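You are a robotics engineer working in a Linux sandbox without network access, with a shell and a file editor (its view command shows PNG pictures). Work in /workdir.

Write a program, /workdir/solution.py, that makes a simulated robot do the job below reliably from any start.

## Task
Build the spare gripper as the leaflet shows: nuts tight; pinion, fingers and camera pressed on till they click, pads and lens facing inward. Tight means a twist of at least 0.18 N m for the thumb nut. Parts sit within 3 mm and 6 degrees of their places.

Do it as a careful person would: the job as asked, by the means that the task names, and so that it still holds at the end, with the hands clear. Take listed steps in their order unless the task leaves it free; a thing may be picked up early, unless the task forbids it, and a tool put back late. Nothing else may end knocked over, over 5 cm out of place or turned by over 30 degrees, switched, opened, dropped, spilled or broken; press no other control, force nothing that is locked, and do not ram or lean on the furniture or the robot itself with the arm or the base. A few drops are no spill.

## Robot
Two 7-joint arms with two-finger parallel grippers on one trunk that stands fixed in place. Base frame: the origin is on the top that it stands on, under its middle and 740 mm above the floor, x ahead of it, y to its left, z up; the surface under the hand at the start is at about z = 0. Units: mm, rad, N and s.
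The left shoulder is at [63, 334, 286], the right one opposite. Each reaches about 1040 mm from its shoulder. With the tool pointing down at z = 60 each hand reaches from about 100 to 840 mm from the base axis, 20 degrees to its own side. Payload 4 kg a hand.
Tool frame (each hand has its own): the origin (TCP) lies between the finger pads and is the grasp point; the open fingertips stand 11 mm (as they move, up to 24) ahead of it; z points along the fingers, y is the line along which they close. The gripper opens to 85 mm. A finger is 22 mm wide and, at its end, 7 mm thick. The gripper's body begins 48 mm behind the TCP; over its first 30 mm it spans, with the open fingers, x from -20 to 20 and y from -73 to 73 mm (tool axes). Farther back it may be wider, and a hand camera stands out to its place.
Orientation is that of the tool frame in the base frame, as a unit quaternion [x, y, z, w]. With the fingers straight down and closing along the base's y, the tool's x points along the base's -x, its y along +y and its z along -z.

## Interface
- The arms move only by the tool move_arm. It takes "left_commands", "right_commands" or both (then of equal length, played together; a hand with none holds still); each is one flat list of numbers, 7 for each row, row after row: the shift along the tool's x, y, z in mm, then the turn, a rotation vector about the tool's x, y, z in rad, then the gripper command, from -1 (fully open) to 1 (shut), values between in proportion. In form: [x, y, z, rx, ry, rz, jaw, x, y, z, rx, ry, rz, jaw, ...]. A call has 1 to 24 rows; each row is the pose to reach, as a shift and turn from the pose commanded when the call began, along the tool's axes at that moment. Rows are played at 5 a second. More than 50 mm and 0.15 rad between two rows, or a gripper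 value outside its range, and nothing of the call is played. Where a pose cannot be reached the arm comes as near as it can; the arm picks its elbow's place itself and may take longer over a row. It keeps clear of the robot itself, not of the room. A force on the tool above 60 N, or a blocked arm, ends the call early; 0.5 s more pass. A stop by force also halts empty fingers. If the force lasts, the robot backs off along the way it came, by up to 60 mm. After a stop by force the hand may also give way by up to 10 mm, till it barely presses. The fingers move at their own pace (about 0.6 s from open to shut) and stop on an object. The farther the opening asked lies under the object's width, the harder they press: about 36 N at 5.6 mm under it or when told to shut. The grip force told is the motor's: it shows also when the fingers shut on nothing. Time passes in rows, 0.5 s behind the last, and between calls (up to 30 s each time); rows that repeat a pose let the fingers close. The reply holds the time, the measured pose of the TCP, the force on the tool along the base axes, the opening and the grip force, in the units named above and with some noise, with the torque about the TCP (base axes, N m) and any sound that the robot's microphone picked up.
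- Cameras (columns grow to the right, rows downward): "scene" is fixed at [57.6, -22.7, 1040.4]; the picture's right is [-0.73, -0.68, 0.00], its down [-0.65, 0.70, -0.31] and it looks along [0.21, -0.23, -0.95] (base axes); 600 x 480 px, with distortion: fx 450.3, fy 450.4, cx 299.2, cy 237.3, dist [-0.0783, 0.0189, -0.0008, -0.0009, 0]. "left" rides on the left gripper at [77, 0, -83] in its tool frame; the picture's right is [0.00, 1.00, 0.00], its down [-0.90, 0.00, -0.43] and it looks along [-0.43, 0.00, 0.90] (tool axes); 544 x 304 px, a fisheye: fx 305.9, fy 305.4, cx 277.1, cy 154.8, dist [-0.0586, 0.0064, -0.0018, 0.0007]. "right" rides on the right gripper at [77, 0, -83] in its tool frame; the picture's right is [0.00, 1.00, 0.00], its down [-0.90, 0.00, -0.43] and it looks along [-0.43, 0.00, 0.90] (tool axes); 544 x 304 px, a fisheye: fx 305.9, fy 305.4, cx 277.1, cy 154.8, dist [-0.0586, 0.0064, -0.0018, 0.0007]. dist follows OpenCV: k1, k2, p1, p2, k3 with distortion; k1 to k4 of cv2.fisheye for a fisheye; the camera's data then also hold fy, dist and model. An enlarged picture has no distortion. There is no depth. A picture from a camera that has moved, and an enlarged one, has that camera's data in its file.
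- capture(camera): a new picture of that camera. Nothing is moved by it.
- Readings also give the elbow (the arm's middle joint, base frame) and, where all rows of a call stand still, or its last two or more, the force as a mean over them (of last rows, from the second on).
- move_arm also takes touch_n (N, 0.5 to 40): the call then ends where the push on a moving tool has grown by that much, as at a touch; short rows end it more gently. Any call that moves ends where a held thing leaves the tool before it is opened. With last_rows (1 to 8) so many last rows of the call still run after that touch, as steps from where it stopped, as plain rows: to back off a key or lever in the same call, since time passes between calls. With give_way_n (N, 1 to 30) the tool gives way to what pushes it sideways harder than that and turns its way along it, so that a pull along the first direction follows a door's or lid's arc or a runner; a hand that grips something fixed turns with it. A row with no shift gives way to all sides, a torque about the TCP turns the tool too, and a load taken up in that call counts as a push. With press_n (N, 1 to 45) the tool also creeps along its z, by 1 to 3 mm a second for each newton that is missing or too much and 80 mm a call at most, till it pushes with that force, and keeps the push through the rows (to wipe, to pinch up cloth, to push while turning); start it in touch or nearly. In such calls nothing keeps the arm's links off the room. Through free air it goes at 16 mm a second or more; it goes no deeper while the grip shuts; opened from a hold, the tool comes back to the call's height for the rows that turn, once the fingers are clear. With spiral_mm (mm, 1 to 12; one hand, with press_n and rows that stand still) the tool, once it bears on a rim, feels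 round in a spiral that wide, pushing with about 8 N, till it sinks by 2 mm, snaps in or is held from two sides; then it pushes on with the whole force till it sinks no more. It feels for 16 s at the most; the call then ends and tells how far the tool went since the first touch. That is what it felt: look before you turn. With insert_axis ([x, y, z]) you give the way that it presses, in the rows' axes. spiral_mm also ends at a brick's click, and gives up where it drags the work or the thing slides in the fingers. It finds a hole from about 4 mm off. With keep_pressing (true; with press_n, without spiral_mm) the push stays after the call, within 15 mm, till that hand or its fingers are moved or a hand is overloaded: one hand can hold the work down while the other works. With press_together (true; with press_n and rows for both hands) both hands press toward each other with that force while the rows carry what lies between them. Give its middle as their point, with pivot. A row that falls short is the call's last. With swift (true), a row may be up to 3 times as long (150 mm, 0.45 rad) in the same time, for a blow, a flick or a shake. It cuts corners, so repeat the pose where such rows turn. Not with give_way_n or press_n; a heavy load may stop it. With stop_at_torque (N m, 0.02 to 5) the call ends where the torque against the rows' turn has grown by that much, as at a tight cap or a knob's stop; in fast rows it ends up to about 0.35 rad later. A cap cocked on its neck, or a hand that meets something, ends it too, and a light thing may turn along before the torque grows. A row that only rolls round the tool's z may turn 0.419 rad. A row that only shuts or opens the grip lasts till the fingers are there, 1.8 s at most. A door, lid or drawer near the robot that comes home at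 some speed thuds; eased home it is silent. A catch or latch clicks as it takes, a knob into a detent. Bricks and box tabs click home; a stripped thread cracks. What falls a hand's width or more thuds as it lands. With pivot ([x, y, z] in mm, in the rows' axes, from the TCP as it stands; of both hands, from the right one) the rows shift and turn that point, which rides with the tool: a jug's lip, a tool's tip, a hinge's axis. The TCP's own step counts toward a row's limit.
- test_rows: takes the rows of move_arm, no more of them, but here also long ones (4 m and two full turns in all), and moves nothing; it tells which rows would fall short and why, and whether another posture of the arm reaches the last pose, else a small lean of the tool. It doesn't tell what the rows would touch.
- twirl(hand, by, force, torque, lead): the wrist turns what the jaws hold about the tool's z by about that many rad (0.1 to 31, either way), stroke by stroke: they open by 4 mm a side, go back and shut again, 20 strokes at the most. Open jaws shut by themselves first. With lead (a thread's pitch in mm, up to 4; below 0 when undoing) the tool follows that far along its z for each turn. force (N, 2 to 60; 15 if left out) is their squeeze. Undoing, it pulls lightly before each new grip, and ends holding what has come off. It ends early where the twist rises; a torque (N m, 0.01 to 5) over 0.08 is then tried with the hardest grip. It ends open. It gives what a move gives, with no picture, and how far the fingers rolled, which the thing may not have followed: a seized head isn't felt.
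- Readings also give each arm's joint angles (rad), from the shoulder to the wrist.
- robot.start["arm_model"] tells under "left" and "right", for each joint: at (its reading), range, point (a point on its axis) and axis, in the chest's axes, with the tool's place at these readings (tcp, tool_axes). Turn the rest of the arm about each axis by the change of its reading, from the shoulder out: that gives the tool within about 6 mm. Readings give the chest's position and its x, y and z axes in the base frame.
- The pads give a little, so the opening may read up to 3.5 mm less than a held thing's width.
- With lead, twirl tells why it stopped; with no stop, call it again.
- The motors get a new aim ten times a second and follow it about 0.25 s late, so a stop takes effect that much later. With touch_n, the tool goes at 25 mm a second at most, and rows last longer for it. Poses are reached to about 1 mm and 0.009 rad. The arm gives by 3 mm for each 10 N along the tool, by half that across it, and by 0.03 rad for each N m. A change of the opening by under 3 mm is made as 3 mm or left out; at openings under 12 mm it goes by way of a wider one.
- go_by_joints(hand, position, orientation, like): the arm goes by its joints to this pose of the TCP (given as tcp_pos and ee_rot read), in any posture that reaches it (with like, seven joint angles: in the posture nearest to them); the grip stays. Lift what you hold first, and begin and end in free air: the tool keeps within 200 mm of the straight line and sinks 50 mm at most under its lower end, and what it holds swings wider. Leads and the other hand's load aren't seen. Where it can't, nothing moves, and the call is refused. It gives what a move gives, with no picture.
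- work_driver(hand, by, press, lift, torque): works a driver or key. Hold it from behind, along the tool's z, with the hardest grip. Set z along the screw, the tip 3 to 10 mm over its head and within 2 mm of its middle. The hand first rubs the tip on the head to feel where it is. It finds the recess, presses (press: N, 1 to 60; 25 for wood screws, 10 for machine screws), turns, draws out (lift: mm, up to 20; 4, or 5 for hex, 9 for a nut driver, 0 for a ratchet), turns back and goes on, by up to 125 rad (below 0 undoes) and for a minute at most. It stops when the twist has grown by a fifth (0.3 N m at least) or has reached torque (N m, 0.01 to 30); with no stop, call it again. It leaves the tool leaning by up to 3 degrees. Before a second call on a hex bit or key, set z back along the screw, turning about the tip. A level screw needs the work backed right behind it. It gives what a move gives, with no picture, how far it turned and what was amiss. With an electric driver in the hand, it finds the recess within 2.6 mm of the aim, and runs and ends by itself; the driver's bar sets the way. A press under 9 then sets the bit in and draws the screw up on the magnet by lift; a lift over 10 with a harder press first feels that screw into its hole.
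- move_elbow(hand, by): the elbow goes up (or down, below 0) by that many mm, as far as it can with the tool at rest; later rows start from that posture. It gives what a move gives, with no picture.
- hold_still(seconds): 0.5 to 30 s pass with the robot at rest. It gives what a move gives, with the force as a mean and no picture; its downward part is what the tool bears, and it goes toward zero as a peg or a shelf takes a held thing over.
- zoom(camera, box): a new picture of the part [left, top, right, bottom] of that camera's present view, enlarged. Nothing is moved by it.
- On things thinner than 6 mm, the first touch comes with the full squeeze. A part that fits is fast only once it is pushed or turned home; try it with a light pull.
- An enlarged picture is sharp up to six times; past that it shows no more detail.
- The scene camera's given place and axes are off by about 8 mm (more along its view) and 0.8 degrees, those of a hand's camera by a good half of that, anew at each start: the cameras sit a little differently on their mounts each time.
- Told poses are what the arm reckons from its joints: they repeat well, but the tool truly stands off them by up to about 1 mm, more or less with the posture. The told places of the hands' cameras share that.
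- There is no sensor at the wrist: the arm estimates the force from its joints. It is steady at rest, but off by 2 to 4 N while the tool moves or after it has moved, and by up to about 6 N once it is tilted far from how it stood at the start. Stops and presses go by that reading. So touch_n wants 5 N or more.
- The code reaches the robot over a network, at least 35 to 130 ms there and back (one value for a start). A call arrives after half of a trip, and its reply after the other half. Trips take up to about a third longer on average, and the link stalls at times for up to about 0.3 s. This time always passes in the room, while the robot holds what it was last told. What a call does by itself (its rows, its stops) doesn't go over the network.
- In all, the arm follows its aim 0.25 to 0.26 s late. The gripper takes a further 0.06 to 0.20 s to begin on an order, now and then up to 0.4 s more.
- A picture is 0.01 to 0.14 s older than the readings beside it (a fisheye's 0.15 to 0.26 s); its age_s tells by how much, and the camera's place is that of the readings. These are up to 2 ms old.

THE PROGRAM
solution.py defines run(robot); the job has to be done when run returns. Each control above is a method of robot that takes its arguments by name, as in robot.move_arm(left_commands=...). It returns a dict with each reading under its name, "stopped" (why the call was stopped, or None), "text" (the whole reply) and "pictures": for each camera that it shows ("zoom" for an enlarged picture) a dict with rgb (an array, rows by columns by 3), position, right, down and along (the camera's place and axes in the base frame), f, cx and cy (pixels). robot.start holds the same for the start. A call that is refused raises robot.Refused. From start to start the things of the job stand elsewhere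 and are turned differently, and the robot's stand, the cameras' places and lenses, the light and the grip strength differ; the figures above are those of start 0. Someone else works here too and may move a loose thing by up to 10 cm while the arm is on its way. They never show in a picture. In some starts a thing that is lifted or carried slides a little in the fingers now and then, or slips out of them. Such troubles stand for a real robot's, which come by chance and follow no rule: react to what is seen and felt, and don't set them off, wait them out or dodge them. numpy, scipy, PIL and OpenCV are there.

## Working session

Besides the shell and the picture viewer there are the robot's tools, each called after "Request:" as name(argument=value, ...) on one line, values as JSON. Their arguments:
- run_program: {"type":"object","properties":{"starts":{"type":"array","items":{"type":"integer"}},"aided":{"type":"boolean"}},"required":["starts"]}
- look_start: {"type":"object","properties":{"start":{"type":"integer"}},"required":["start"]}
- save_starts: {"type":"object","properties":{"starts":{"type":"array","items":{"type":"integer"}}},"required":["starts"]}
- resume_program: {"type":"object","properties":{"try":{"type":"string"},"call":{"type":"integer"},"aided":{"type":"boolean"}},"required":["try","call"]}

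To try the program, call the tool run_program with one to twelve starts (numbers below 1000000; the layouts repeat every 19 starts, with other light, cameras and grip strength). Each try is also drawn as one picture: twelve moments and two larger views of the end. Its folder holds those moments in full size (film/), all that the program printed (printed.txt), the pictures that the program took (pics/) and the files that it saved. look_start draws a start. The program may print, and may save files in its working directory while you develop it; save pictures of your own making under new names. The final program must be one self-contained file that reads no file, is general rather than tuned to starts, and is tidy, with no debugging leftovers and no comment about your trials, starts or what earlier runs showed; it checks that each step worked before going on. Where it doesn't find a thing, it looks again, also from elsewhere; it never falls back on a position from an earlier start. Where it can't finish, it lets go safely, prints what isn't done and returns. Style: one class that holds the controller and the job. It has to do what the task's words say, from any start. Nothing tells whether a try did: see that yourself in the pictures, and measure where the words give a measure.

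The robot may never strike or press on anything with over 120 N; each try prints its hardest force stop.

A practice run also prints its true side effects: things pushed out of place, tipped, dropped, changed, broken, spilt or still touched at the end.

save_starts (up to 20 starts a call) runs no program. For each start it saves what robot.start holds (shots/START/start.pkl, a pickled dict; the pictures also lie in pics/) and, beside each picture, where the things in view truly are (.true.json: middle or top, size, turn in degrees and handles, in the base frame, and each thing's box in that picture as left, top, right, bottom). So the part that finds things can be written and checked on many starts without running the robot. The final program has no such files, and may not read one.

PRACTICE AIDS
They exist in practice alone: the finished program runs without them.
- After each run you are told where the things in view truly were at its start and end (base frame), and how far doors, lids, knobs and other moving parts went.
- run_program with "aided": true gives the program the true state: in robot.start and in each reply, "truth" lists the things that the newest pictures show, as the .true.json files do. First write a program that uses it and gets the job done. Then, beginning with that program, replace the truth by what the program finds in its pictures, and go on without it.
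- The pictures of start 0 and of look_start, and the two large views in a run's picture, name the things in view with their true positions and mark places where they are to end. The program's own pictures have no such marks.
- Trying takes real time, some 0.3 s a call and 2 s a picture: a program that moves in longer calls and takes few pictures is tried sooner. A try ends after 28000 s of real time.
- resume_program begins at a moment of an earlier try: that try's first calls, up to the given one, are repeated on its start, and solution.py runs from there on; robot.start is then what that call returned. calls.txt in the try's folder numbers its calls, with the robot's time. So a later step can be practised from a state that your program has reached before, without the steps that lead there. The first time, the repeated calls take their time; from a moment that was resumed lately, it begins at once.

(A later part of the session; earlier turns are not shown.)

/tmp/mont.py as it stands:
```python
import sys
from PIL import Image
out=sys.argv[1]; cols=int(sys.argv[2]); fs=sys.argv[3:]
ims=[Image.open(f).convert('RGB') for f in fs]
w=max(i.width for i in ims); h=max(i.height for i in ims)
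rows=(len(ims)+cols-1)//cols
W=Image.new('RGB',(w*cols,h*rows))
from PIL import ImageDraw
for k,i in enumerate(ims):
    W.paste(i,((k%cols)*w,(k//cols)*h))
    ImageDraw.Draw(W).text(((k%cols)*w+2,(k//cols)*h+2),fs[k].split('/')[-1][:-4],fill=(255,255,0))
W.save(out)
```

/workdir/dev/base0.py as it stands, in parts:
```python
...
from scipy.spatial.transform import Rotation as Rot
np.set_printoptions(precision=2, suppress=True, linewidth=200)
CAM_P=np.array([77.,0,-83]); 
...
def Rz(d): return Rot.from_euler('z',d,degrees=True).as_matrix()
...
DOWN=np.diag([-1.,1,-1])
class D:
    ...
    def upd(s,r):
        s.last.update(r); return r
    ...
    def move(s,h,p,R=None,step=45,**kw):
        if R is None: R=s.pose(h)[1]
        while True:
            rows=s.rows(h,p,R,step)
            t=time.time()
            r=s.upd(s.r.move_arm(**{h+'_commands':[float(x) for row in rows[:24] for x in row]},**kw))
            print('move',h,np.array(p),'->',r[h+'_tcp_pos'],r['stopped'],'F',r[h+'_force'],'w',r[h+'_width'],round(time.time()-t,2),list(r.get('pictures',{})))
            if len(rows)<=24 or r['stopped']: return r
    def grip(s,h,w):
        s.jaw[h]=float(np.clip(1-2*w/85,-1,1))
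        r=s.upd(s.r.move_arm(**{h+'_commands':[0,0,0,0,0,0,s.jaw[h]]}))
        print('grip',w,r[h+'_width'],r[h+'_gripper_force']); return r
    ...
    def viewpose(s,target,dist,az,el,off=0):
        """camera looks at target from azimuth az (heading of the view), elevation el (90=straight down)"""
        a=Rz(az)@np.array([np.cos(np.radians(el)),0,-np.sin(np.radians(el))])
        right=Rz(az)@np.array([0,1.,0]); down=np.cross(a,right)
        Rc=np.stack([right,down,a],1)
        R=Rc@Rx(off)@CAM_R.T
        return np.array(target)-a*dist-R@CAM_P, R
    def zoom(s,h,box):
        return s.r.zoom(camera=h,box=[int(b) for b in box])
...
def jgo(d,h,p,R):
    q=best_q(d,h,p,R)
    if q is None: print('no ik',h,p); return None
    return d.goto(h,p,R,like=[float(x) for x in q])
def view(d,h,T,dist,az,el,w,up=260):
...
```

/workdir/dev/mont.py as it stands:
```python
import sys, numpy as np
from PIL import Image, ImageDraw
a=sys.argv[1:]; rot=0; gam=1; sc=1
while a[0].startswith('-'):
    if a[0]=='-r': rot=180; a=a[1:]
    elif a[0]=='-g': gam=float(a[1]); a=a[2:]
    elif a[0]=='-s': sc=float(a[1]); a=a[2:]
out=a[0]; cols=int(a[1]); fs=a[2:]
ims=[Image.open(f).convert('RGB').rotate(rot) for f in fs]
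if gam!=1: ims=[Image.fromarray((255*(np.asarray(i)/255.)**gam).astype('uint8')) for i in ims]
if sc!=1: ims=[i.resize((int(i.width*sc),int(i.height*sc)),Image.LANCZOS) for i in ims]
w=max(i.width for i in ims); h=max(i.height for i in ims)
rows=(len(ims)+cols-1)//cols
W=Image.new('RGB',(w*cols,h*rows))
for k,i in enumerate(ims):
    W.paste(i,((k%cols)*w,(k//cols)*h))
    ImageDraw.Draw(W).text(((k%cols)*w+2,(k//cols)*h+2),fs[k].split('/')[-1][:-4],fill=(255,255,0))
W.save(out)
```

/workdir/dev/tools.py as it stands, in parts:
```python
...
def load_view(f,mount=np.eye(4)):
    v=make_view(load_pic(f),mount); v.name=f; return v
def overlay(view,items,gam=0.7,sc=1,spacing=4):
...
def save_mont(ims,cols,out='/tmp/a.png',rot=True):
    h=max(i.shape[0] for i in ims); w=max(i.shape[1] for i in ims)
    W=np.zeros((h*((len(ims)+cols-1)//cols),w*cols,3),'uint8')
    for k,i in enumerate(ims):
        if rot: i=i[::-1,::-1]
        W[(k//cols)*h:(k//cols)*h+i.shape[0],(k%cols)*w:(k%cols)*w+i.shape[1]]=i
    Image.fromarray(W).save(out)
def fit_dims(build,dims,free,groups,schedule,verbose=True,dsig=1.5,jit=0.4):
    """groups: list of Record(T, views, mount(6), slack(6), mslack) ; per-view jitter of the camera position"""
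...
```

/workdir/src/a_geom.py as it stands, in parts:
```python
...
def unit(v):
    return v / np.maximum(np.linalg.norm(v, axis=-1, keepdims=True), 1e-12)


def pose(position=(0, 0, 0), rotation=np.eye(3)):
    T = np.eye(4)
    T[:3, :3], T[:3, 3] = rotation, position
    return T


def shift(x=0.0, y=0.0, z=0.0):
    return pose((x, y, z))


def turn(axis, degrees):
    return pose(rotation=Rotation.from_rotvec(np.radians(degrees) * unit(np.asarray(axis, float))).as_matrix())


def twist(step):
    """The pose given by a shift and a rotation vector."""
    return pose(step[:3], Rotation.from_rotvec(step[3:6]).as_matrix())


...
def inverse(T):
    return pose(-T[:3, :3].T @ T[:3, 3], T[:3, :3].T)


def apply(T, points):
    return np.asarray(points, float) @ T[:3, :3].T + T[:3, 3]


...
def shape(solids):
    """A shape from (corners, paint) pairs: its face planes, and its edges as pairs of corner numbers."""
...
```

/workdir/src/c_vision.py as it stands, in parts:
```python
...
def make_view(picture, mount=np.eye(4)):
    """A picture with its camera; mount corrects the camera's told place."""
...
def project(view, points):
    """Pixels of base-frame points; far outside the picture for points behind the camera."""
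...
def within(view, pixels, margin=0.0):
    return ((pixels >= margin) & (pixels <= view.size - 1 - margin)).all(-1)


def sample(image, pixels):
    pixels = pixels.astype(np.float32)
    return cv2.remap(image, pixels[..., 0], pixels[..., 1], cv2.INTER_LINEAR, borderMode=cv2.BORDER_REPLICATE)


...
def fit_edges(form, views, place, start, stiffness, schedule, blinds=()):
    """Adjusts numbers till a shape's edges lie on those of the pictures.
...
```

```bash
cd /workdir/dev; cat > m_pads.py <<'EOF'
from tools import *
import pickle
_,gs=pickle.load(open('/tmp/h2.pkl','rb'))
def build(d):
    s=[]
    for sg in (1,-1):
        M=np.diag([1,sg,1,1.])
        for y0,y1,p in ((d.y,d.y+d.t0,0),(d.y+d.t0,d.y+d.t1,1)):
            c=np.array([[x,y,z] for y in (y0,y1) for x,z in ((-d.x,d.z-d.L),(d.x,d.z-d.L),(d.x,d.z-d.c),(d.x-d.c,d.z),(-d.x+d.c,d.z),(-d.x,d.z-d.c))])
            s.append((apply(M,c),p))
    return s
ims=[]
for wi,(w,z) in enumerate(((85.2,11),(70.2,16.5),(55.2,20.3),(40.3,22.7),(25.2,24),(10.3,24.3))):
    groups=[]
    for st,(T,m) in zip((4,8,14,16),gs):
        fs=sorted(glob.glob(f'/workdir/runs/006_start{st}/pics/*zoom.png'))[18+3*wi:21+3*wi]
        S=pickle.load(open(f'/workdir/shots/{st}/start.pkl','rb'))
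        C=inverse(pose(S['right_tcp_pos'],Rotation.from_quat(S['right_ee_rot']).as_matrix()))@make_view(S['pictures']['right']).told
        vs=[load_view(f) for f in fs]
        for v in vs: v.told=C
        groups.append(Record(T=np.eye(4),views=vs,mount=m,mount0=m,slack=[.001]*6,ms=0.15))
    dims=dict(y=w/2,z=z,t0=1.5,t1=6.5,x=11,L=37.5,c=0.6)
    print(w)
    dims=fit_dims(build,dims,['y','z'],groups,[3,2,1],jit=.001,verbose=False)
    dims=fit_dims(build,dims,['y','z','t0','t1','x','L'],groups,[1,.7,.5,.3],jit=.001,verbose=False)
    print({k:round(v,2) for k,v in dims.items()}, [np.round(np.r_[(g.mount-g.mount0)[:3],np.degrees(g.mount-g.mount0)[3:]],2) for g in groups][:2])
    if wi in (0,3,4): ims.append(overlay(groups[3].views[1],[(shape(build(Record(**dims))),np.eye(4))],0.5))
save_mont(ims,3)
EOF
python3 m_pads.py
```

```text
85.2
{'y': np.float64(43.03), 'z': np.float64(12.04), 't0': np.float64(1.57), 't1': np.float64(6.67), 'x': np.float64(11.04), 'L': np.float64(37.74), 'c': 0.6} [array([-0.06, -0.17,  0.35,  0.02, -0.04, -0.12]), array([ 0.24, -0.27,  0.2 ,  0.04, -0.02,  0.09])]
70.2
{'y': np.float64(35.46), 'z': np.float64(17.36), 't0': np.float64(1.56), 't1': np.float64(6.67), 'x': np.float64(11.05), 'L': np.float64(37.72), 'c': 0.6} [array([-0.05, -0.18,  0.35,  0.01, -0.02, -0.09]), array([ 0.26, -0.27,  0.21,  0.04, -0.02,  0.09])]
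55.2
{'y': np.float64(27.9), 'z': np.float64(21.07), 't0': np.float64(1.55), 't1': np.float64(6.66), 'x': np.float64(11.05), 'L': np.float64(37.65), 'c': 0.6} [array([-0.07, -0.18,  0.35,  0.01, -0.01, -0.08]), array([ 0.26, -0.27,  0.23,  0.02, -0.02,  0.08])]
40.3
{'y': np.float64(20.33), 'z': np.float64(23.54), 't0': np.float64(1.55), 't1': np.float64(6.66), 'x': np.float64(11.06), 'L': np.float64(37.63), 'c': 0.6} [array([-0.05, -0.18,  0.36,  0.  , -0.01, -0.06]), array([ 0.29, -0.27,  0.26,  0.02, -0.03,  0.09])]
25.2
{'y': np.float64(12.79), 'z': np.float64(22.42), 't0': np.float64(1.56), 't1': np.float64(6.68), 'x': np.float64(11.09), 'L': np.float64(34.81), 'c': 0.6} [array([-0.04, -0.38,  0.37,  0.01, -0.02, -0.04]), array([ 0.25, -0.46,  0.31,  0.02, -0.01,  0.07])]
10.3
{'y': np.float64(5.19), 'z': np.float64(22.8), 't0': np.float64(1.57), 't1': np.float64(6.68), 'x': np.float64(11.06), 'L': np.float64(34.79), 'c': 0.6} [array([-0.05, -0.35,  0.4 ,  0.  , -0.03, -0.06]), array([ 0.25, -0.36,  0.45,  0.03, -0.01,  0.07])]
```

View /tmp/a.png

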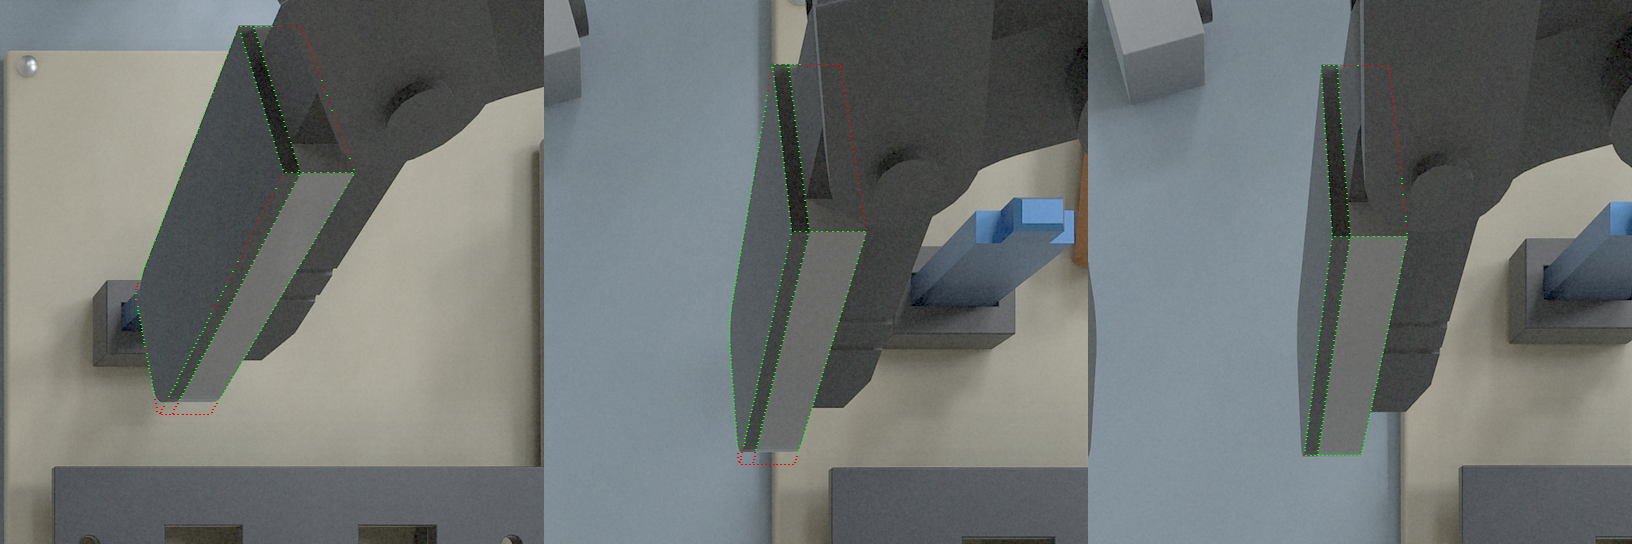

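```bash
cd /workdir/dev; cat > m_pads2.py <<'EOF'
from tools import *
import pickle, copy, m_housing as M
hd,gs=pickle.load(open('/tmp/h2.pkl','rb'))
def pad(c=2.7):
    rim=[(-11,-37.5),(11,-37.5),(11,-3),(10.1,-.9),(8,0),(-8,0),(-10.1,-.9),(-11,-3)]
    return shape([(np.array([[x,y,z] for y in ys for x,z in rim]),p) for ys,p in (((0,1.55),0),((1.55,6.6),1))])
PAD=pad()
def padpose(w,side,z0): return turn(Z,0 if side>0 else 180)@shift(0,w/2,np.sqrt(57.15**2-(w/2-5.5)**2)-z0)
def build(d):
    s=M.build(d); s[0]=(box(-d.px,d.px,d.py0,d.py1,d.p0,d.pz,top=d.bev),0); return s
W={4:(85.1,70.4,55.2,40.3,25.3,10.4),8:(85.2,70.5,55.2,40.5,25.2,10.5),14:(85.2,70,55.3,40.5,25.2,10.4),16:(85.3,70,55.1,40.1,25.2,9.9)}
for z0 in (32.8,):
  groups=[]
  for st,(T,m) in zip((4,8,14,16),gs):
    S=pickle.load(open(f'/workdir/shots/{st}/start.pkl','rb'))
    C=inverse(pose(S['right_tcp_pos'],Rotation.from_quat(S['right_ee_rot']).as_matrix()))@make_view(S['pictures']['right']).told
    fs=sorted(glob.glob(f'/workdir/runs/006_start{st}/pics/*zoom.png'))
    for use in ([(0,1),(0,2),(4,0)],[(0,1),(0,2),(2,0)],[(w,k) for w in range(6) for k in range(3)]):
        vs=[]
        for wi,k in use:
            for side in (1,-1):
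                v=load_view(fs[18+3*wi+k]); v.P=padpose(W[st][wi],side,z0); vs.append(v)
        n,share,F=fit_edges(PAD,vs,lambda s,v:(v.P,C@twist(s)),m,1/np.array([5,5,5,.012,.012,.012])**2,[2,1,.6,.4,.3])
        print(st,len(use),n[:3],np.degrees(n[3:]),'share %.2f'%share,'diff',(n-m)[:3],np.degrees(n-m)[3:])
    groups.append(Record(T=T,views=[load_view(f) for f in fs[:18]],mount=n,mount0=n,slack=[5,5,5,.001,.001,1],ms=.001))
  fit_dims(build,hd,[k for k in hd if k not in('pz','bx')],groups,[2,1,.7,.5,.4],jit=1.)
  for g in groups[:2]: print(np.array([v.jit for v in g.views]).T)
EOF
python3 m_pads2.py
```

```text
4 3 [-3.66  1.8   2.95] [-0.26 -0.   -0.16] share 0.82 diff [0.11 0.75 0.22] [ 0.04 -0.11 -0.12]
4 3 [-3.71  1.77  2.97] [-0.28  0.02 -0.18] share 0.83 diff [0.06 0.72 0.24] [ 0.02 -0.08 -0.13]
4 18 [-3.82  1.8   2.91] [-0.2   0.08 -0.18] share 0.82 diff [-0.04  0.75  0.18] [ 0.09 -0.02 -0.13]
8 3 [-1.63 -5.94 -4.83] [-0.05  0.27 -0.  ] share 0.84 diff [ 0.71  0.82 -0.02] [ 0.12 -0.19  0.2 ]
8 3 [-1.64 -5.95 -4.82] [-0.06  0.28 -0.01] share 0.84 diff [ 0.7   0.82 -0.01] [ 0.12 -0.18  0.2 ]
8 18 [-1.77 -5.94 -4.92] [ 0.01  0.34 -0.02] share 0.81 diff [ 0.56  0.82 -0.11] [ 0.19 -0.13  0.18]
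14 3 [3.63 3.62 1.82] [-0.32  0.19  0.32] share 0.83 diff [ 0.02  0.54 -0.31] [-0.02 -0.06 -0.05]
14 3 [3.66 3.68 1.79] [-0.28  0.17  0.32] share 0.85 diff [ 0.04  0.6  -0.34] [ 0.02 -0.07 -0.05]
14 18 [3.52 3.64 1.92] [-0.26  0.24  0.31] share 0.82 diff [-0.09  0.56 -0.21] [ 0.04  0.   -0.06]
16 3 [-2.34 -2.67 -3.69] [-0.24  0.03  0.11] share 0.86 diff [-0.1   2.05 -0.83] [ 0.17  0.03 -0.02]
16 3 [-2.45 -2.74 -3.64] [-0.29  0.07  0.08] share 0.85 diff [-0.21  1.98 -0.78] [ 0.13  0.07 -0.05]
16 18 [-2.45 -2.92 -3.13] [-0.38  0.09  0.1 ] share 0.81 diff [-0.21  1.79 -0.26] [ 0.04  0.09 -0.03]
share 0.78 px=94.55 py0=-49.16 py1=74.24 ix=22.84 by=28.05 fz=21.78 cz=60.19 ex=48.76 tz=70.30 wx=22.50 wy=23.91 wz=70.31 g0=7.55 g1=12.97 gz=67.34 r0=15.50 r1=20.56 rz=28.80 sz=86.07 sx=74.40 kx=17.92 hx=12.52 k0=51.22 k1=69.15 h0=55.72 h1=64.60 kz=39.81 bev=0.08 p0=6.07
  T [236.92 -69.98   1.27] [ -0.     0.   -90.01] mount [-3.81  1.8   2.91] [-0.2   0.08 -0.18] jit [0.38 0.4  0.44]
  T [237.74 -70.34   1.74] [  0.    -0.   -90.14] mount [-1.77 -5.94 -4.92] [ 0.01  0.34 -0.02] jit [0.3  0.51 0.62]
  T [237.19 -69.82   1.61] [ -0.     0.   -89.97] mount [3.52 3.64 1.92] [-0.26  0.24  0.31] jit [0.3  0.35 0.42]
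  T [237.16 -69.37   2.02] [  0.     0.   -90.04] mount [-2.45 -2.92 -3.13] [-0.38  0.09  0.1 ] jit [0.98 0.83 0.6 ]
[[-0.03 -0.51 -0.11 -0.67  0.78 -0.03  0.42 -0.09  0.21 -0.03 -0.16 -0.1  -0.02 -0.14 -0.08 -0.57  0.54  0.58]
 [-0.18 -0.29  0.62  0.13  0.23  0.33 -0.83 -0.15 -0.1  -0.11 -0.2   0.62 -0.52 -0.32  0.77  0.13 -0.13  0.01]
 [-0.41 -0.1  -0.32 -0.04  0.95 -0.11  0.62 -0.21  0.67  0.34  0.39 -0.49 -0.43 -0.35 -0.66 -0.21  0.3   0.06]]
[[-0.22 -0.5   0.04 -0.21  0.17  0.09  0.19 -0.03 -0.15 -0.36  0.    0.17 -0.22 -0.35  0.49  0.08  0.02  0.78]
 [-0.75  0.05 -0.12  0.66  0.06  0.29 -0.28  0.02 -0.23 -0.11 -0.11  0.96 -1.06 -0.83  0.69  0.11  0.31  0.33]
 [-0.31 -0.29 -0.79 -0.53  0.35  0.24  1.23  0.79  0.19 -0.11  0.9  -0.15 -0.98 -0.81 -0.56 -0.34  0.54  0.62]]
```

```bash
cd /workdir; python3 - <<'EOF'
s=open('dev/base0.py').read()
s=s.replace("np.set_printoptions(","_log=open('log.txt','w')\ndef print(*a):\n    _log.write(' '.join(str(x) for x in a)+'\\n'); _log.flush()\nnp.set_printoptions(")
open('dev/base0.py','w').write(s)
EOF
cat > dev/e5.py <<'EOF'
def cit(d,h):
    pic=d.r.capture(camera=h)['pictures'][h]; p,R=d.pose(h)
    print('   C',R.T@(pic['position']-p))
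def run(robot):
    d=D(robot); t0=time.time()
    d.move('left',[300,380,350],DOWN)
    R=Rz(180)@DOWN
    for P in ([250,-70,150],[450,-300,120]):
        jgo(d,'right',[P[0],P[1],300],R); d.move('right',P,R)
        for i in range(3):
            print('hold',d.upd(robot.hold_still(seconds=0.5))['right_tcp_pos'],d.last['right_force'],d.last['right_ee_rot'])
        cit(d,'right')
        for st in ([.3,0,0],[.3,0,0],[.3,0,0],[.3,0,0],[-.5,0,0],[-.5,0,0],[0,1,0],[0,-1,0],[0,0,0],[0,0,0],[0,0,5],[0,0,5],[0,0,-10],[0,0,0]):
            r=d.upd(robot.move_arm(right_commands=st+[0,0,0,-1])); print(st,r['right_tcp_pos'],r['right_force'],r['right_ee_rot'],r['time'])
        for i in range(3):
            p,R0=d.pose('right'); r=d.upd(robot.move_arm(right_commands=(list(R0.T@(P-p))+[0,0,0,-1])*3)); print('fix',r['right_tcp_pos'],r['time'])
        d.move('right',[P[0],P[1],300],R)
    for T,w,vs in (([211,-257,16],150,((-20,90),(70,35),(160,35),(250,35),(340,35))),([173,-434,15],110,((-75,90),(-75,35),(105,30),(195,30))),([122,13,8],91,((180,20),))):
        for az,el in vs:
            view(d,'right',T,180,az,el,w,up=260); cit(d,'right')
    p0,R0=d.pose('right'); d.move('right',[p0[0],p0[1],300],R0)
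    for z,el in ((80,20),(80,70)):
      for az in (180,130):
        p,R=d.viewpose([0,0,z],330,az,el); p[2]=max(p[2],200); 
        if jgo(d,'right',p+[0,0,100],R): d.move('right',p,R); d.zoom('right',[125,3,429,304]); robot.capture(camera='right'); d.move('right',p+[0,0,100],R)
    jgo(d,'right',[380,-300,330],Rz(90)@DOWN)
    for yaw in (90,0):
      jgo(d,'left',[400,150,330],Rz(yaw+180)@DOWN)
      p,R=d.viewpose([400,150,430],420,90,3)
      jgo(d,'right',p,R)
      for w in (85,25):
        d.grip('left',w); robot.hold_still(seconds=0.5); d.zoom('right',[125,3,429,304]); print('left',d.last['left_tcp_pos'],d.last['left_ee_rot'])
    print('T',time.time()-t0)
EOF
cat dev/base0.py dev/e5.py > solution.py
```

```text
(no output)
```

Request:
run_program(starts=[16], aided=true)

```text
start 16: the program ran to its end; ended at 187 s after 131 calls; force stops 0; side effects: none; picture: runs/007_start16/film.png
truly, at the start (base frame, mm): servo motor middle [440.0, -65.0, 23.0], turned 64.0 degrees; toothed rack middle [254.0, 111.0, 22.0], turned 64.0 degrees; toothed rack middle [438.0, 151.0, 16.0], turned -132.0 degrees; slotted cover middle [337.0, -260.0, 21.0], turned -90.0 degrees; camera bracket middle [257.0, -310.0, 47.0], turned -90.0 degrees; thumb nut middle [122.0, 13.0, 8.0], turned -18.0 degrees; gripper finger middle [132.0, -129.0, 14.0], turned -63.0 degrees; thumb nut middle [408.0, 274.0, 8.0], turned -81.0 degrees; gripper finger middle [211.0, -257.0, 16.0], turned 70.0 degrees; brass pinion middle [472.0, 49.0, 5.0], turned -170.0 degrees; wrist camera middle [173.0, -434.0, 15.0], turned -165.0 degrees; gripper leaflet middle [625.0, -18.0, 133.0], turned -89.0 degrees; gripper housing middle [249.0, -70.0, 47.0], turned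 -90.0 degrees
truly, at the end (base frame, mm): servo motor middle [440.0, -65.0, 23.0], turned 64.0 degrees; toothed rack middle [254.0, 111.0, 22.0], turned 64.0 degrees; toothed rack middle [438.0, 151.0, 16.0], turned -132.0 degrees; slotted cover middle [337.0, -260.0, 21.0], turned -90.0 degrees; camera bracket middle [257.0, -310.0, 47.0], turned -90.0 degrees; thumb nut middle [122.0, 13.0, 8.0], turned -18.0 degrees; gripper finger middle [132.0, -129.0, 14.0], turned -63.0 degrees; thumb nut middle [408.0, 274.0, 8.0], turned -81.0 degrees; gripper finger middle [211.0, -257.0, 16.0], turned 70.0 degrees; brass pinion middle [472.0, 49.0, 5.0], turned -170.0 degrees; wrist camera middle [173.0, -434.0, 15.0], turned -165.0 degrees; small peg board middle [262.0, 291.0, 79.0], turned 180.0 degrees; gripper leaflet middle [625.0, -18.0, 133.0], turned -89.0 degrees; hexagon plug middle [301.0, 338.0, 18.0], turned -90.0 degrees; gripper housing middle [249.0, -70.0, 47.0], turned -90.0 degrees; hexagon plug middle [301.0, 398.0, 18.0], turned -90.0 degrees
```

```bash
cd /workdir; R=$(ls -d runs/*|tail -1); ls $R; grep -vE "^(move|goto)" $R/log.txt; python3 dev/mont.py -r -g 0.6 -s 0.8 /tmp/a.png 5 $R/pics/*zoom.png; ls $R/pics/*zoom.png | xargs -n1 basename | tr '\n' ' '
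```

```text
calls.txt
film
film.png
log.txt
pics
printed.txt
solution.py
hold [250.4, -69.2, 150.1] [0.3, 0.1, 0.0] [1.0, 0.003, 0.001, -0.002]
hold [250.4, -69.2, 150.0] [0.2, 0.1, -0.1] [1.0, 0.003, 0.001, -0.002]
hold [250.4, -69.2, 150.1] [0.1, 0.2, 0.1] [1.0, 0.003, 0.001, -0.002]
   C [ 76.56   0.13 -82.15]
[0.3, 0, 0] [250.4, -69.2, 150.1] [0.2, 0.0, -0.1] [1.0, 0.003, 0.001, -0.002] 13.8
[0.3, 0, 0] [251.4, -69.2, 150.1] [-0.4, 0.0, 0.2] [1.0, 0.003, 0.001, -0.002] 14.6
[0.3, 0, 0] [251.4, -69.2, 150.1] [-0.4, 0.1, 0.2] [1.0, 0.003, 0.001, -0.002] 15.3
[0.3, 0, 0] [251.4, -69.2, 150.1] [-0.4, 0.0, 0.1] [1.0, 0.003, 0.001, -0.002] 16.1
[-0.5, 0, 0] [251.4, -69.2, 150.1] [-0.4, 0.1, 0.2] [1.0, 0.003, 0.001, -0.002] 16.9
[-0.5, 0, 0] [251.4, -69.2, 150.1] [-0.5, 0.0, 0.2] [1.0, 0.003, 0.001, -0.002] 17.7
[0, 1, 0] [250.9, -71.0, 150.1] [-0.3, 0.5, 0.5] [1.0, 0.003, 0.001, -0.002] 18.5
[0, -1, 0] [251.2, -69.8, 150.0] [-0.2, 0.2, 0.1] [1.0, 0.003, 0.001, -0.002] 19.3
[0, 0, 0] [251.2, -69.9, 150.0] [-0.2, 0.1, 0.1] [1.0, 0.003, 0.001, -0.002] 20.1
[0, 0, 0] [251.2, -69.8, 150.0] [-0.2, 0.2, 0.1] [1.0, 0.003, 0.001, -0.002] 20.9
[0, 0, 5] [250.2, -69.4, 144.8] [-0.1, 0.1, 1.2] [1.0, 0.003, 0.001, -0.002] 21.7
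[0, 0, 5] [250.4, -69.6, 139.9] [0.2, -0.2, 0.3] [1.0, 0.003, 0.001, -0.002] 22.5
[0, 0, -10] [250.0, -70.0, 150.1] [0.6, 0.1, -1.0] [1.0, 0.003, 0.001, -0.002] 23.3
[0, 0, 0] [250.1, -70.0, 149.9] [0.6, 0.1, -1.0] [1.0, 0.003, 0.001, -0.002] 24.1
fix [250.1, -70.0, 149.9] 25.3
fix [250.1, -70.0, 149.9] 26.5
fix [250.1, -70.0, 149.9] 27.6
hold [450.0, -299.8, 119.9] [-0.7, -0.8, 0.2] [1.0, -0.001, 0.0, 0.0]
hold [450.0, -299.8, 119.9] [-0.8, -0.8, 0.2] [1.0, -0.001, 0.0, 0.0]
hold [450.0, -299.8, 119.9] [-0.7, -0.8, 0.2] [1.0, -0.001, 0.0, 0.0]
   C [ 76.7   -0.05 -82.3 ]
[0.3, 0, 0] [450.0, -299.8, 119.9] [-0.7, -0.9, 0.3] [1.0, -0.001, 0.0, 0.0] 38.3
[0.3, 0, 0] [450.0, -299.8, 119.9] [-0.8, -0.9, 0.3] [1.0, -0.001, 0.0, 0.0] 39.1
[0.3, 0, 0] [450.9, -299.7, 119.9] [0.5, -0.4, 0.7] [1.0, -0.001, 0.0, 0.0] 39.9
[0.3, 0, 0] [450.8, -299.6, 119.8] [0.6, -0.4, 0.7] [1.0, -0.001, 0.0, 0.0] 40.7
[-0.5, 0, 0] [450.9, -299.7, 119.9] [0.5, -0.4, 0.6] [1.0, -0.001, 0.0, 0.0] 41.5
[-0.5, 0, 0] [449.8, -299.4, 120.0] [0.4, -0.7, 0.0] [1.0, -0.001, 0.0, 0.0] 42.3
[0, 1, 0] [449.6, -300.5, 120.0] [0.3, -0.3, -0.7] [1.0, -0.001, 0.0, 0.0] 43.1
[0, -1, 0] [449.9, -299.6, 120.0] [0.4, -0.1, 0.1] [1.0, -0.001, 0.0, 0.0] 43.9
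[0, 0, 0] [449.9, -299.7, 119.9] [0.4, -0.2, 0.1] [1.0, -0.001, 0.0, 0.0] 44.7
[0, 0, 0] [449.9, -299.7, 120.0] [0.3, -0.1, 0.1] [1.0, -0.001, 0.0, 0.0] 45.5
[0, 0, 5] [449.6, -299.6, 115.0] [0.7, -0.1, -0.6] [1.0, -0.001, 0.0, 0.0] 46.3
[0, 0, 5] [450.1, -299.6, 109.9] [-0.7, -0.7, 1.2] [1.0, -0.001, -0.001, 0.0] 47.1
[0, 0, -10] [449.6, -299.6, 119.7] [-0.1, -0.7, -0.7] [1.0, -0.001, 0.0, 0.0] 47.9
[0, 0, 0] [449.8, -299.6, 120.2] [0.0, -0.6, -0.9] [1.0, -0.001, 0.0, 0.0] 48.6
fix [449.7, -299.6, 120.1] 49.8
fix [450.7, -300.7, 119.8] 51.0
fix [449.7, -299.7, 119.9] 52.2
   C [ 77.22  -0.66 -82.5 ]
skip [211, -257, 16] 70 35
   C [ 77.22  -0.66 -82.5 ]
   C [ 76.94   0.06 -82.93]
   C [ 76.45  -0.64 -82.49]
skip [211, -257, 16] 340 35
   C [ 76.45  -0.64 -82.49]
   C [ 76.83  -0.41 -81.97]
skip [173, -434, 15] -75 35
   C [ 76.83  -0.41 -81.97]
   C [ 76.78   0.36 -82.39]
   C [ 76.73  -0.13 -82.58]
   C [ 76.65   0.01 -82.64]
grip 85 85.3 0.1
left [399.7, 149.4, 330.1] [0.709, 0.705, 0.002, 0.001]
grip 25 25.2 0.2
left [399.7, 149.7, 330.1] [0.707, 0.708, 0.001, 0.001]
grip 85 85.3 0.1
left [399.9, 149.9, 330.1] [1.0, 0.0, 0.001, -0.001]
grip 25 24.8 0.1
left [400.0, 149.9, 330.1] [1.0, 0.0, 0.001, -0.001]
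T 111.03115463256836
062_zoom.png 070_zoom.png 077_zoom.png 085_zoom.png 093_zoom.png 100_zoom.png 107_zoom.png 113_zoom.png 118_zoom.png 124_zoom.png 130_zoom.png 139_zoom.png 142_zoom.png 148_zoom.png 151_zoom.png 
```

View /tmp/a.png

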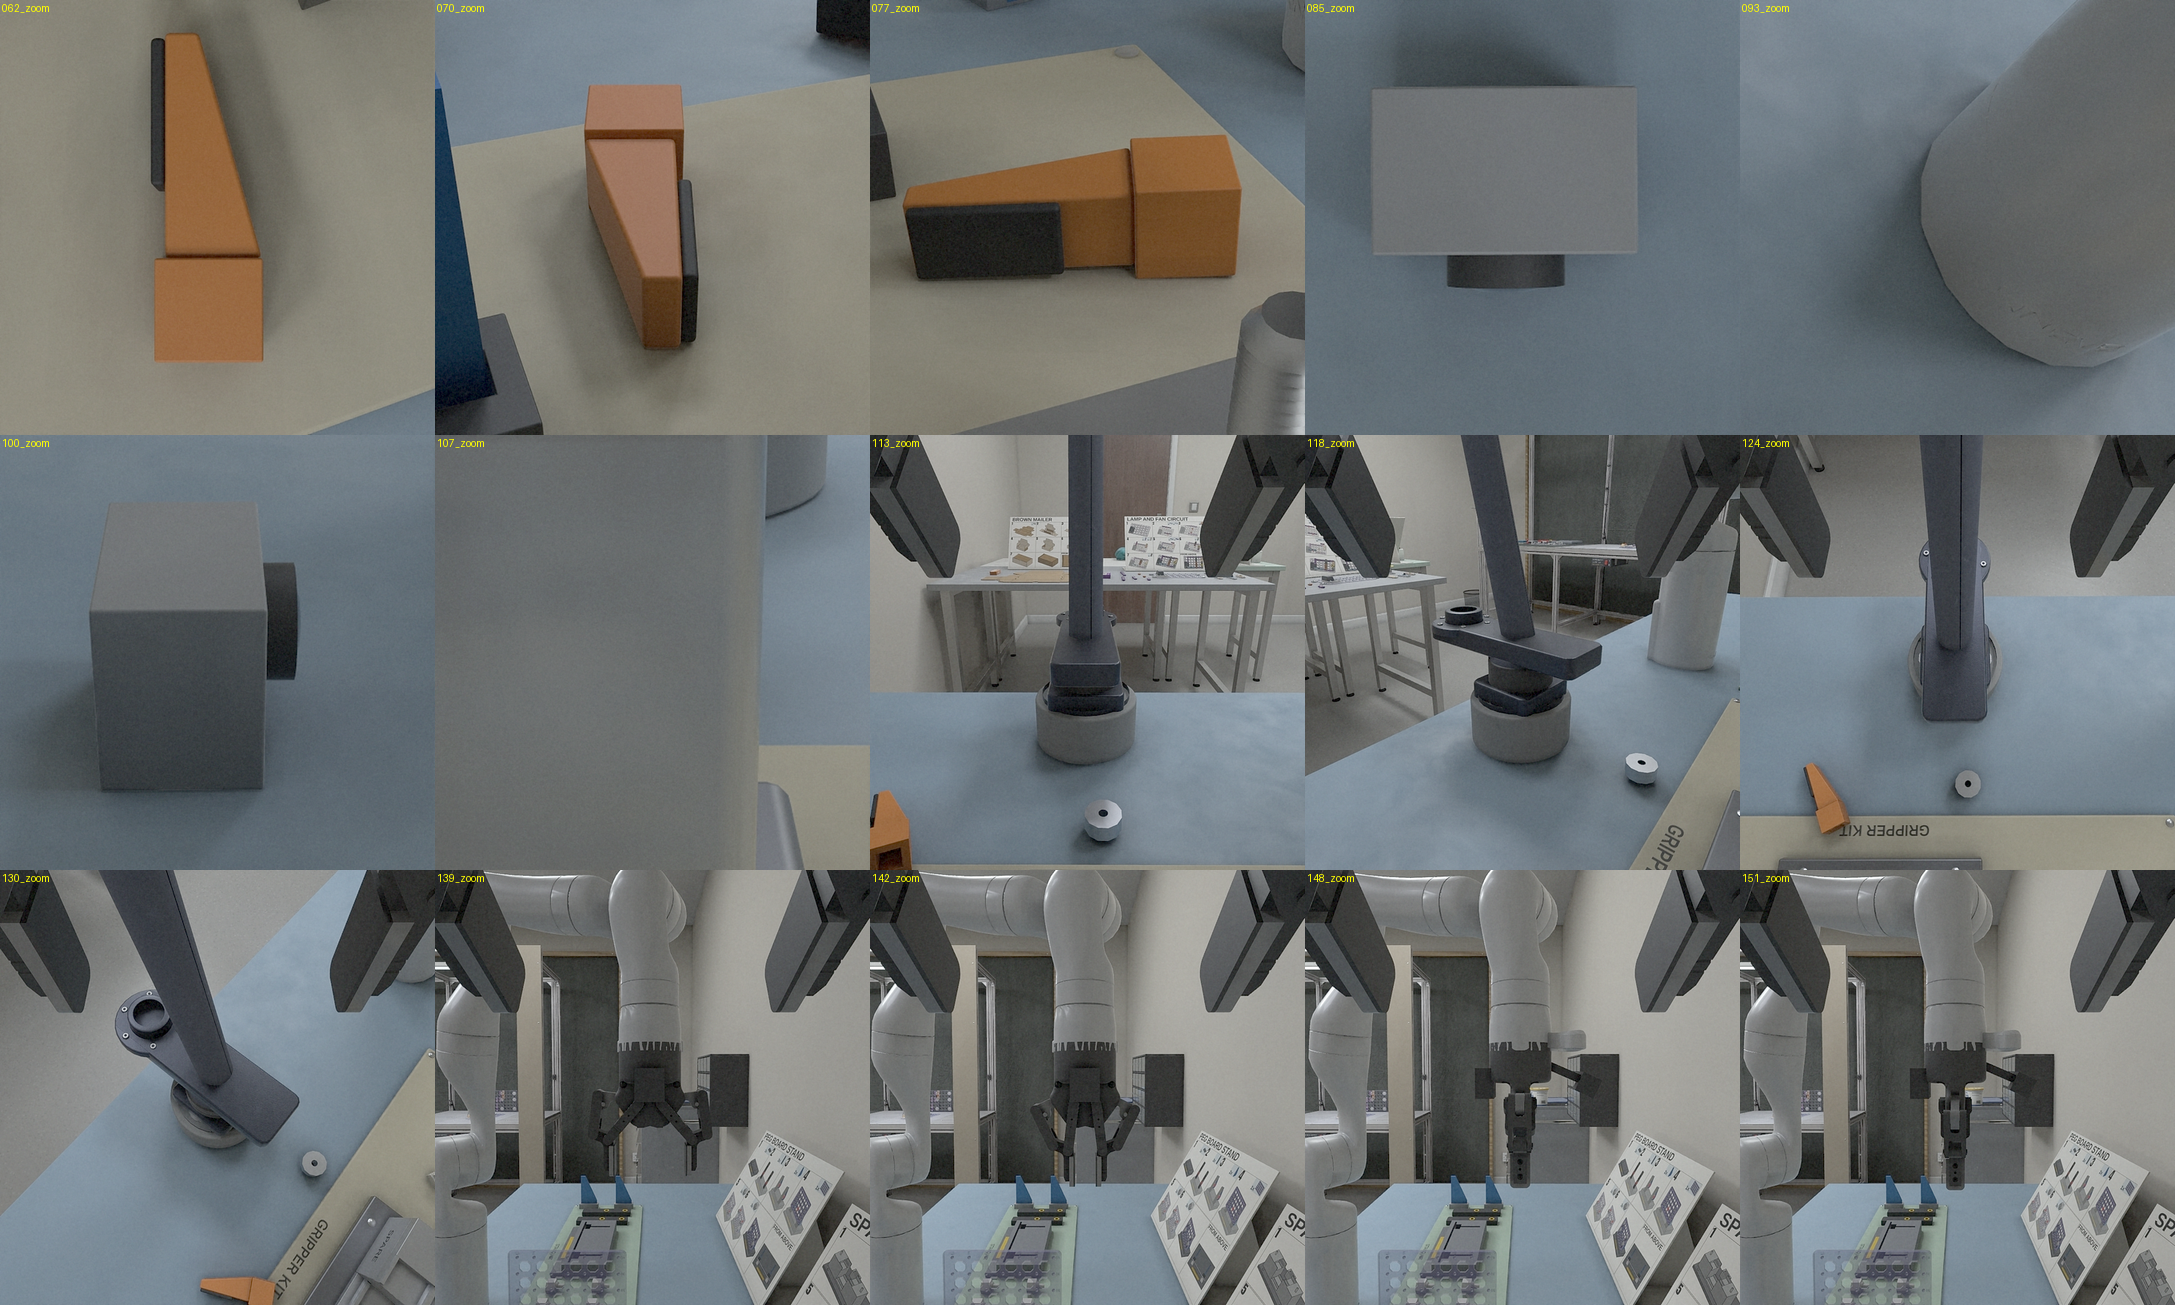

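```bash
cd /workdir/dev; cat >> tools.py <<'EOF'
def ortho(view,T,xr,yr,res,step=20,gam=0.5):
    xs=np.arange(xr[0],xr[1],res); ys=np.arange(yr[0],yr[1],res)
    P=np.stack(np.meshgrid(xs,ys),-1); P=apply(T,np.concatenate([P,np.zeros_like(P[...,:1])],-1))
    px=project(view,P); im=sample((255*(view.rgb/255.)**gam).astype('uint8'),px); im[~within(view,px)]=0; g=im.copy()
    for x in range(int(np.ceil(xr[0]/step))*step,xr[1],step):
        u=int((x-xr[0])/res); g[:,u]=(255,255,0); cv2.putText(im,str(x),(u+1,10),0,.3,(255,0,0))
    for y in range(int(np.ceil(yr[0]/step))*step,yr[1],step):
        u=int((y-yr[0])/res); g[u]=(255,255,0); cv2.putText(im,str(y),(1,u-1),0,.3,(255,0,0))
    return (im*.75+g*.25).astype('uint8')
EOF
cat > t2.py <<'EOF'
from tools import *
R='/workdir/runs/007_start16/pics/'; m=twist(np.r_[-2.4,-2.8,-3.5,np.radians([-.3,.07,.1])])
T=pose([400,150,330],np.c_[X,-Z,Y])
ims=[ortho(load_view(R+f'{k}_zoom.png',m),T,(-110,130),(-300,40),0.5,gam=.4) for k in (139,142,151)]
T=pose([0,0,0],np.c_[X,-Z,Y]); ims.append(ortho(load_view(R+'118_zoom.png',m),T,(-140,100),(-320,20),0.5))
save_mont(ims,4,rot=False)
v=load_view(R+'124_zoom.png',m)
def tri(obs):
    A=np.zeros((3,3));b=np.zeros(3)
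    for k,(u,w) in obs:
        v=load_view(R+f'{k}_zoom.png',m); d=v.T[:3,:3]@unit(np.r_[(np.array([543-u/.8,543-w/.8])-v.centre)/v.f,1]); P=np.eye(3)-np.outer(d,d); A+=P; b+=P@v.T[:3,3]
    return np.linalg.solve(A,b)
print('front corners',tri([(124,(1924-1740,718-435)),(130,(266,1142-870))]),tri([(124,(1986-1740,718-435)),(130,(298,1100-870))]))
print('back ring',tri([(118,(1463-1305,611-435)),(130,(150,1013-870))]))
print('mast foot',tri([(118,(1521-1305,636-435)),(130,(217,1082-870))]))
EOF
python3 t2.py
```

```text
front corners [ 70.97 -22.98 113.44] [ 69.61  26.98 102.1 ]
back ring [-83.88   4.2  114.02]
mast foot [  6.06  -5.81 106.07]
```

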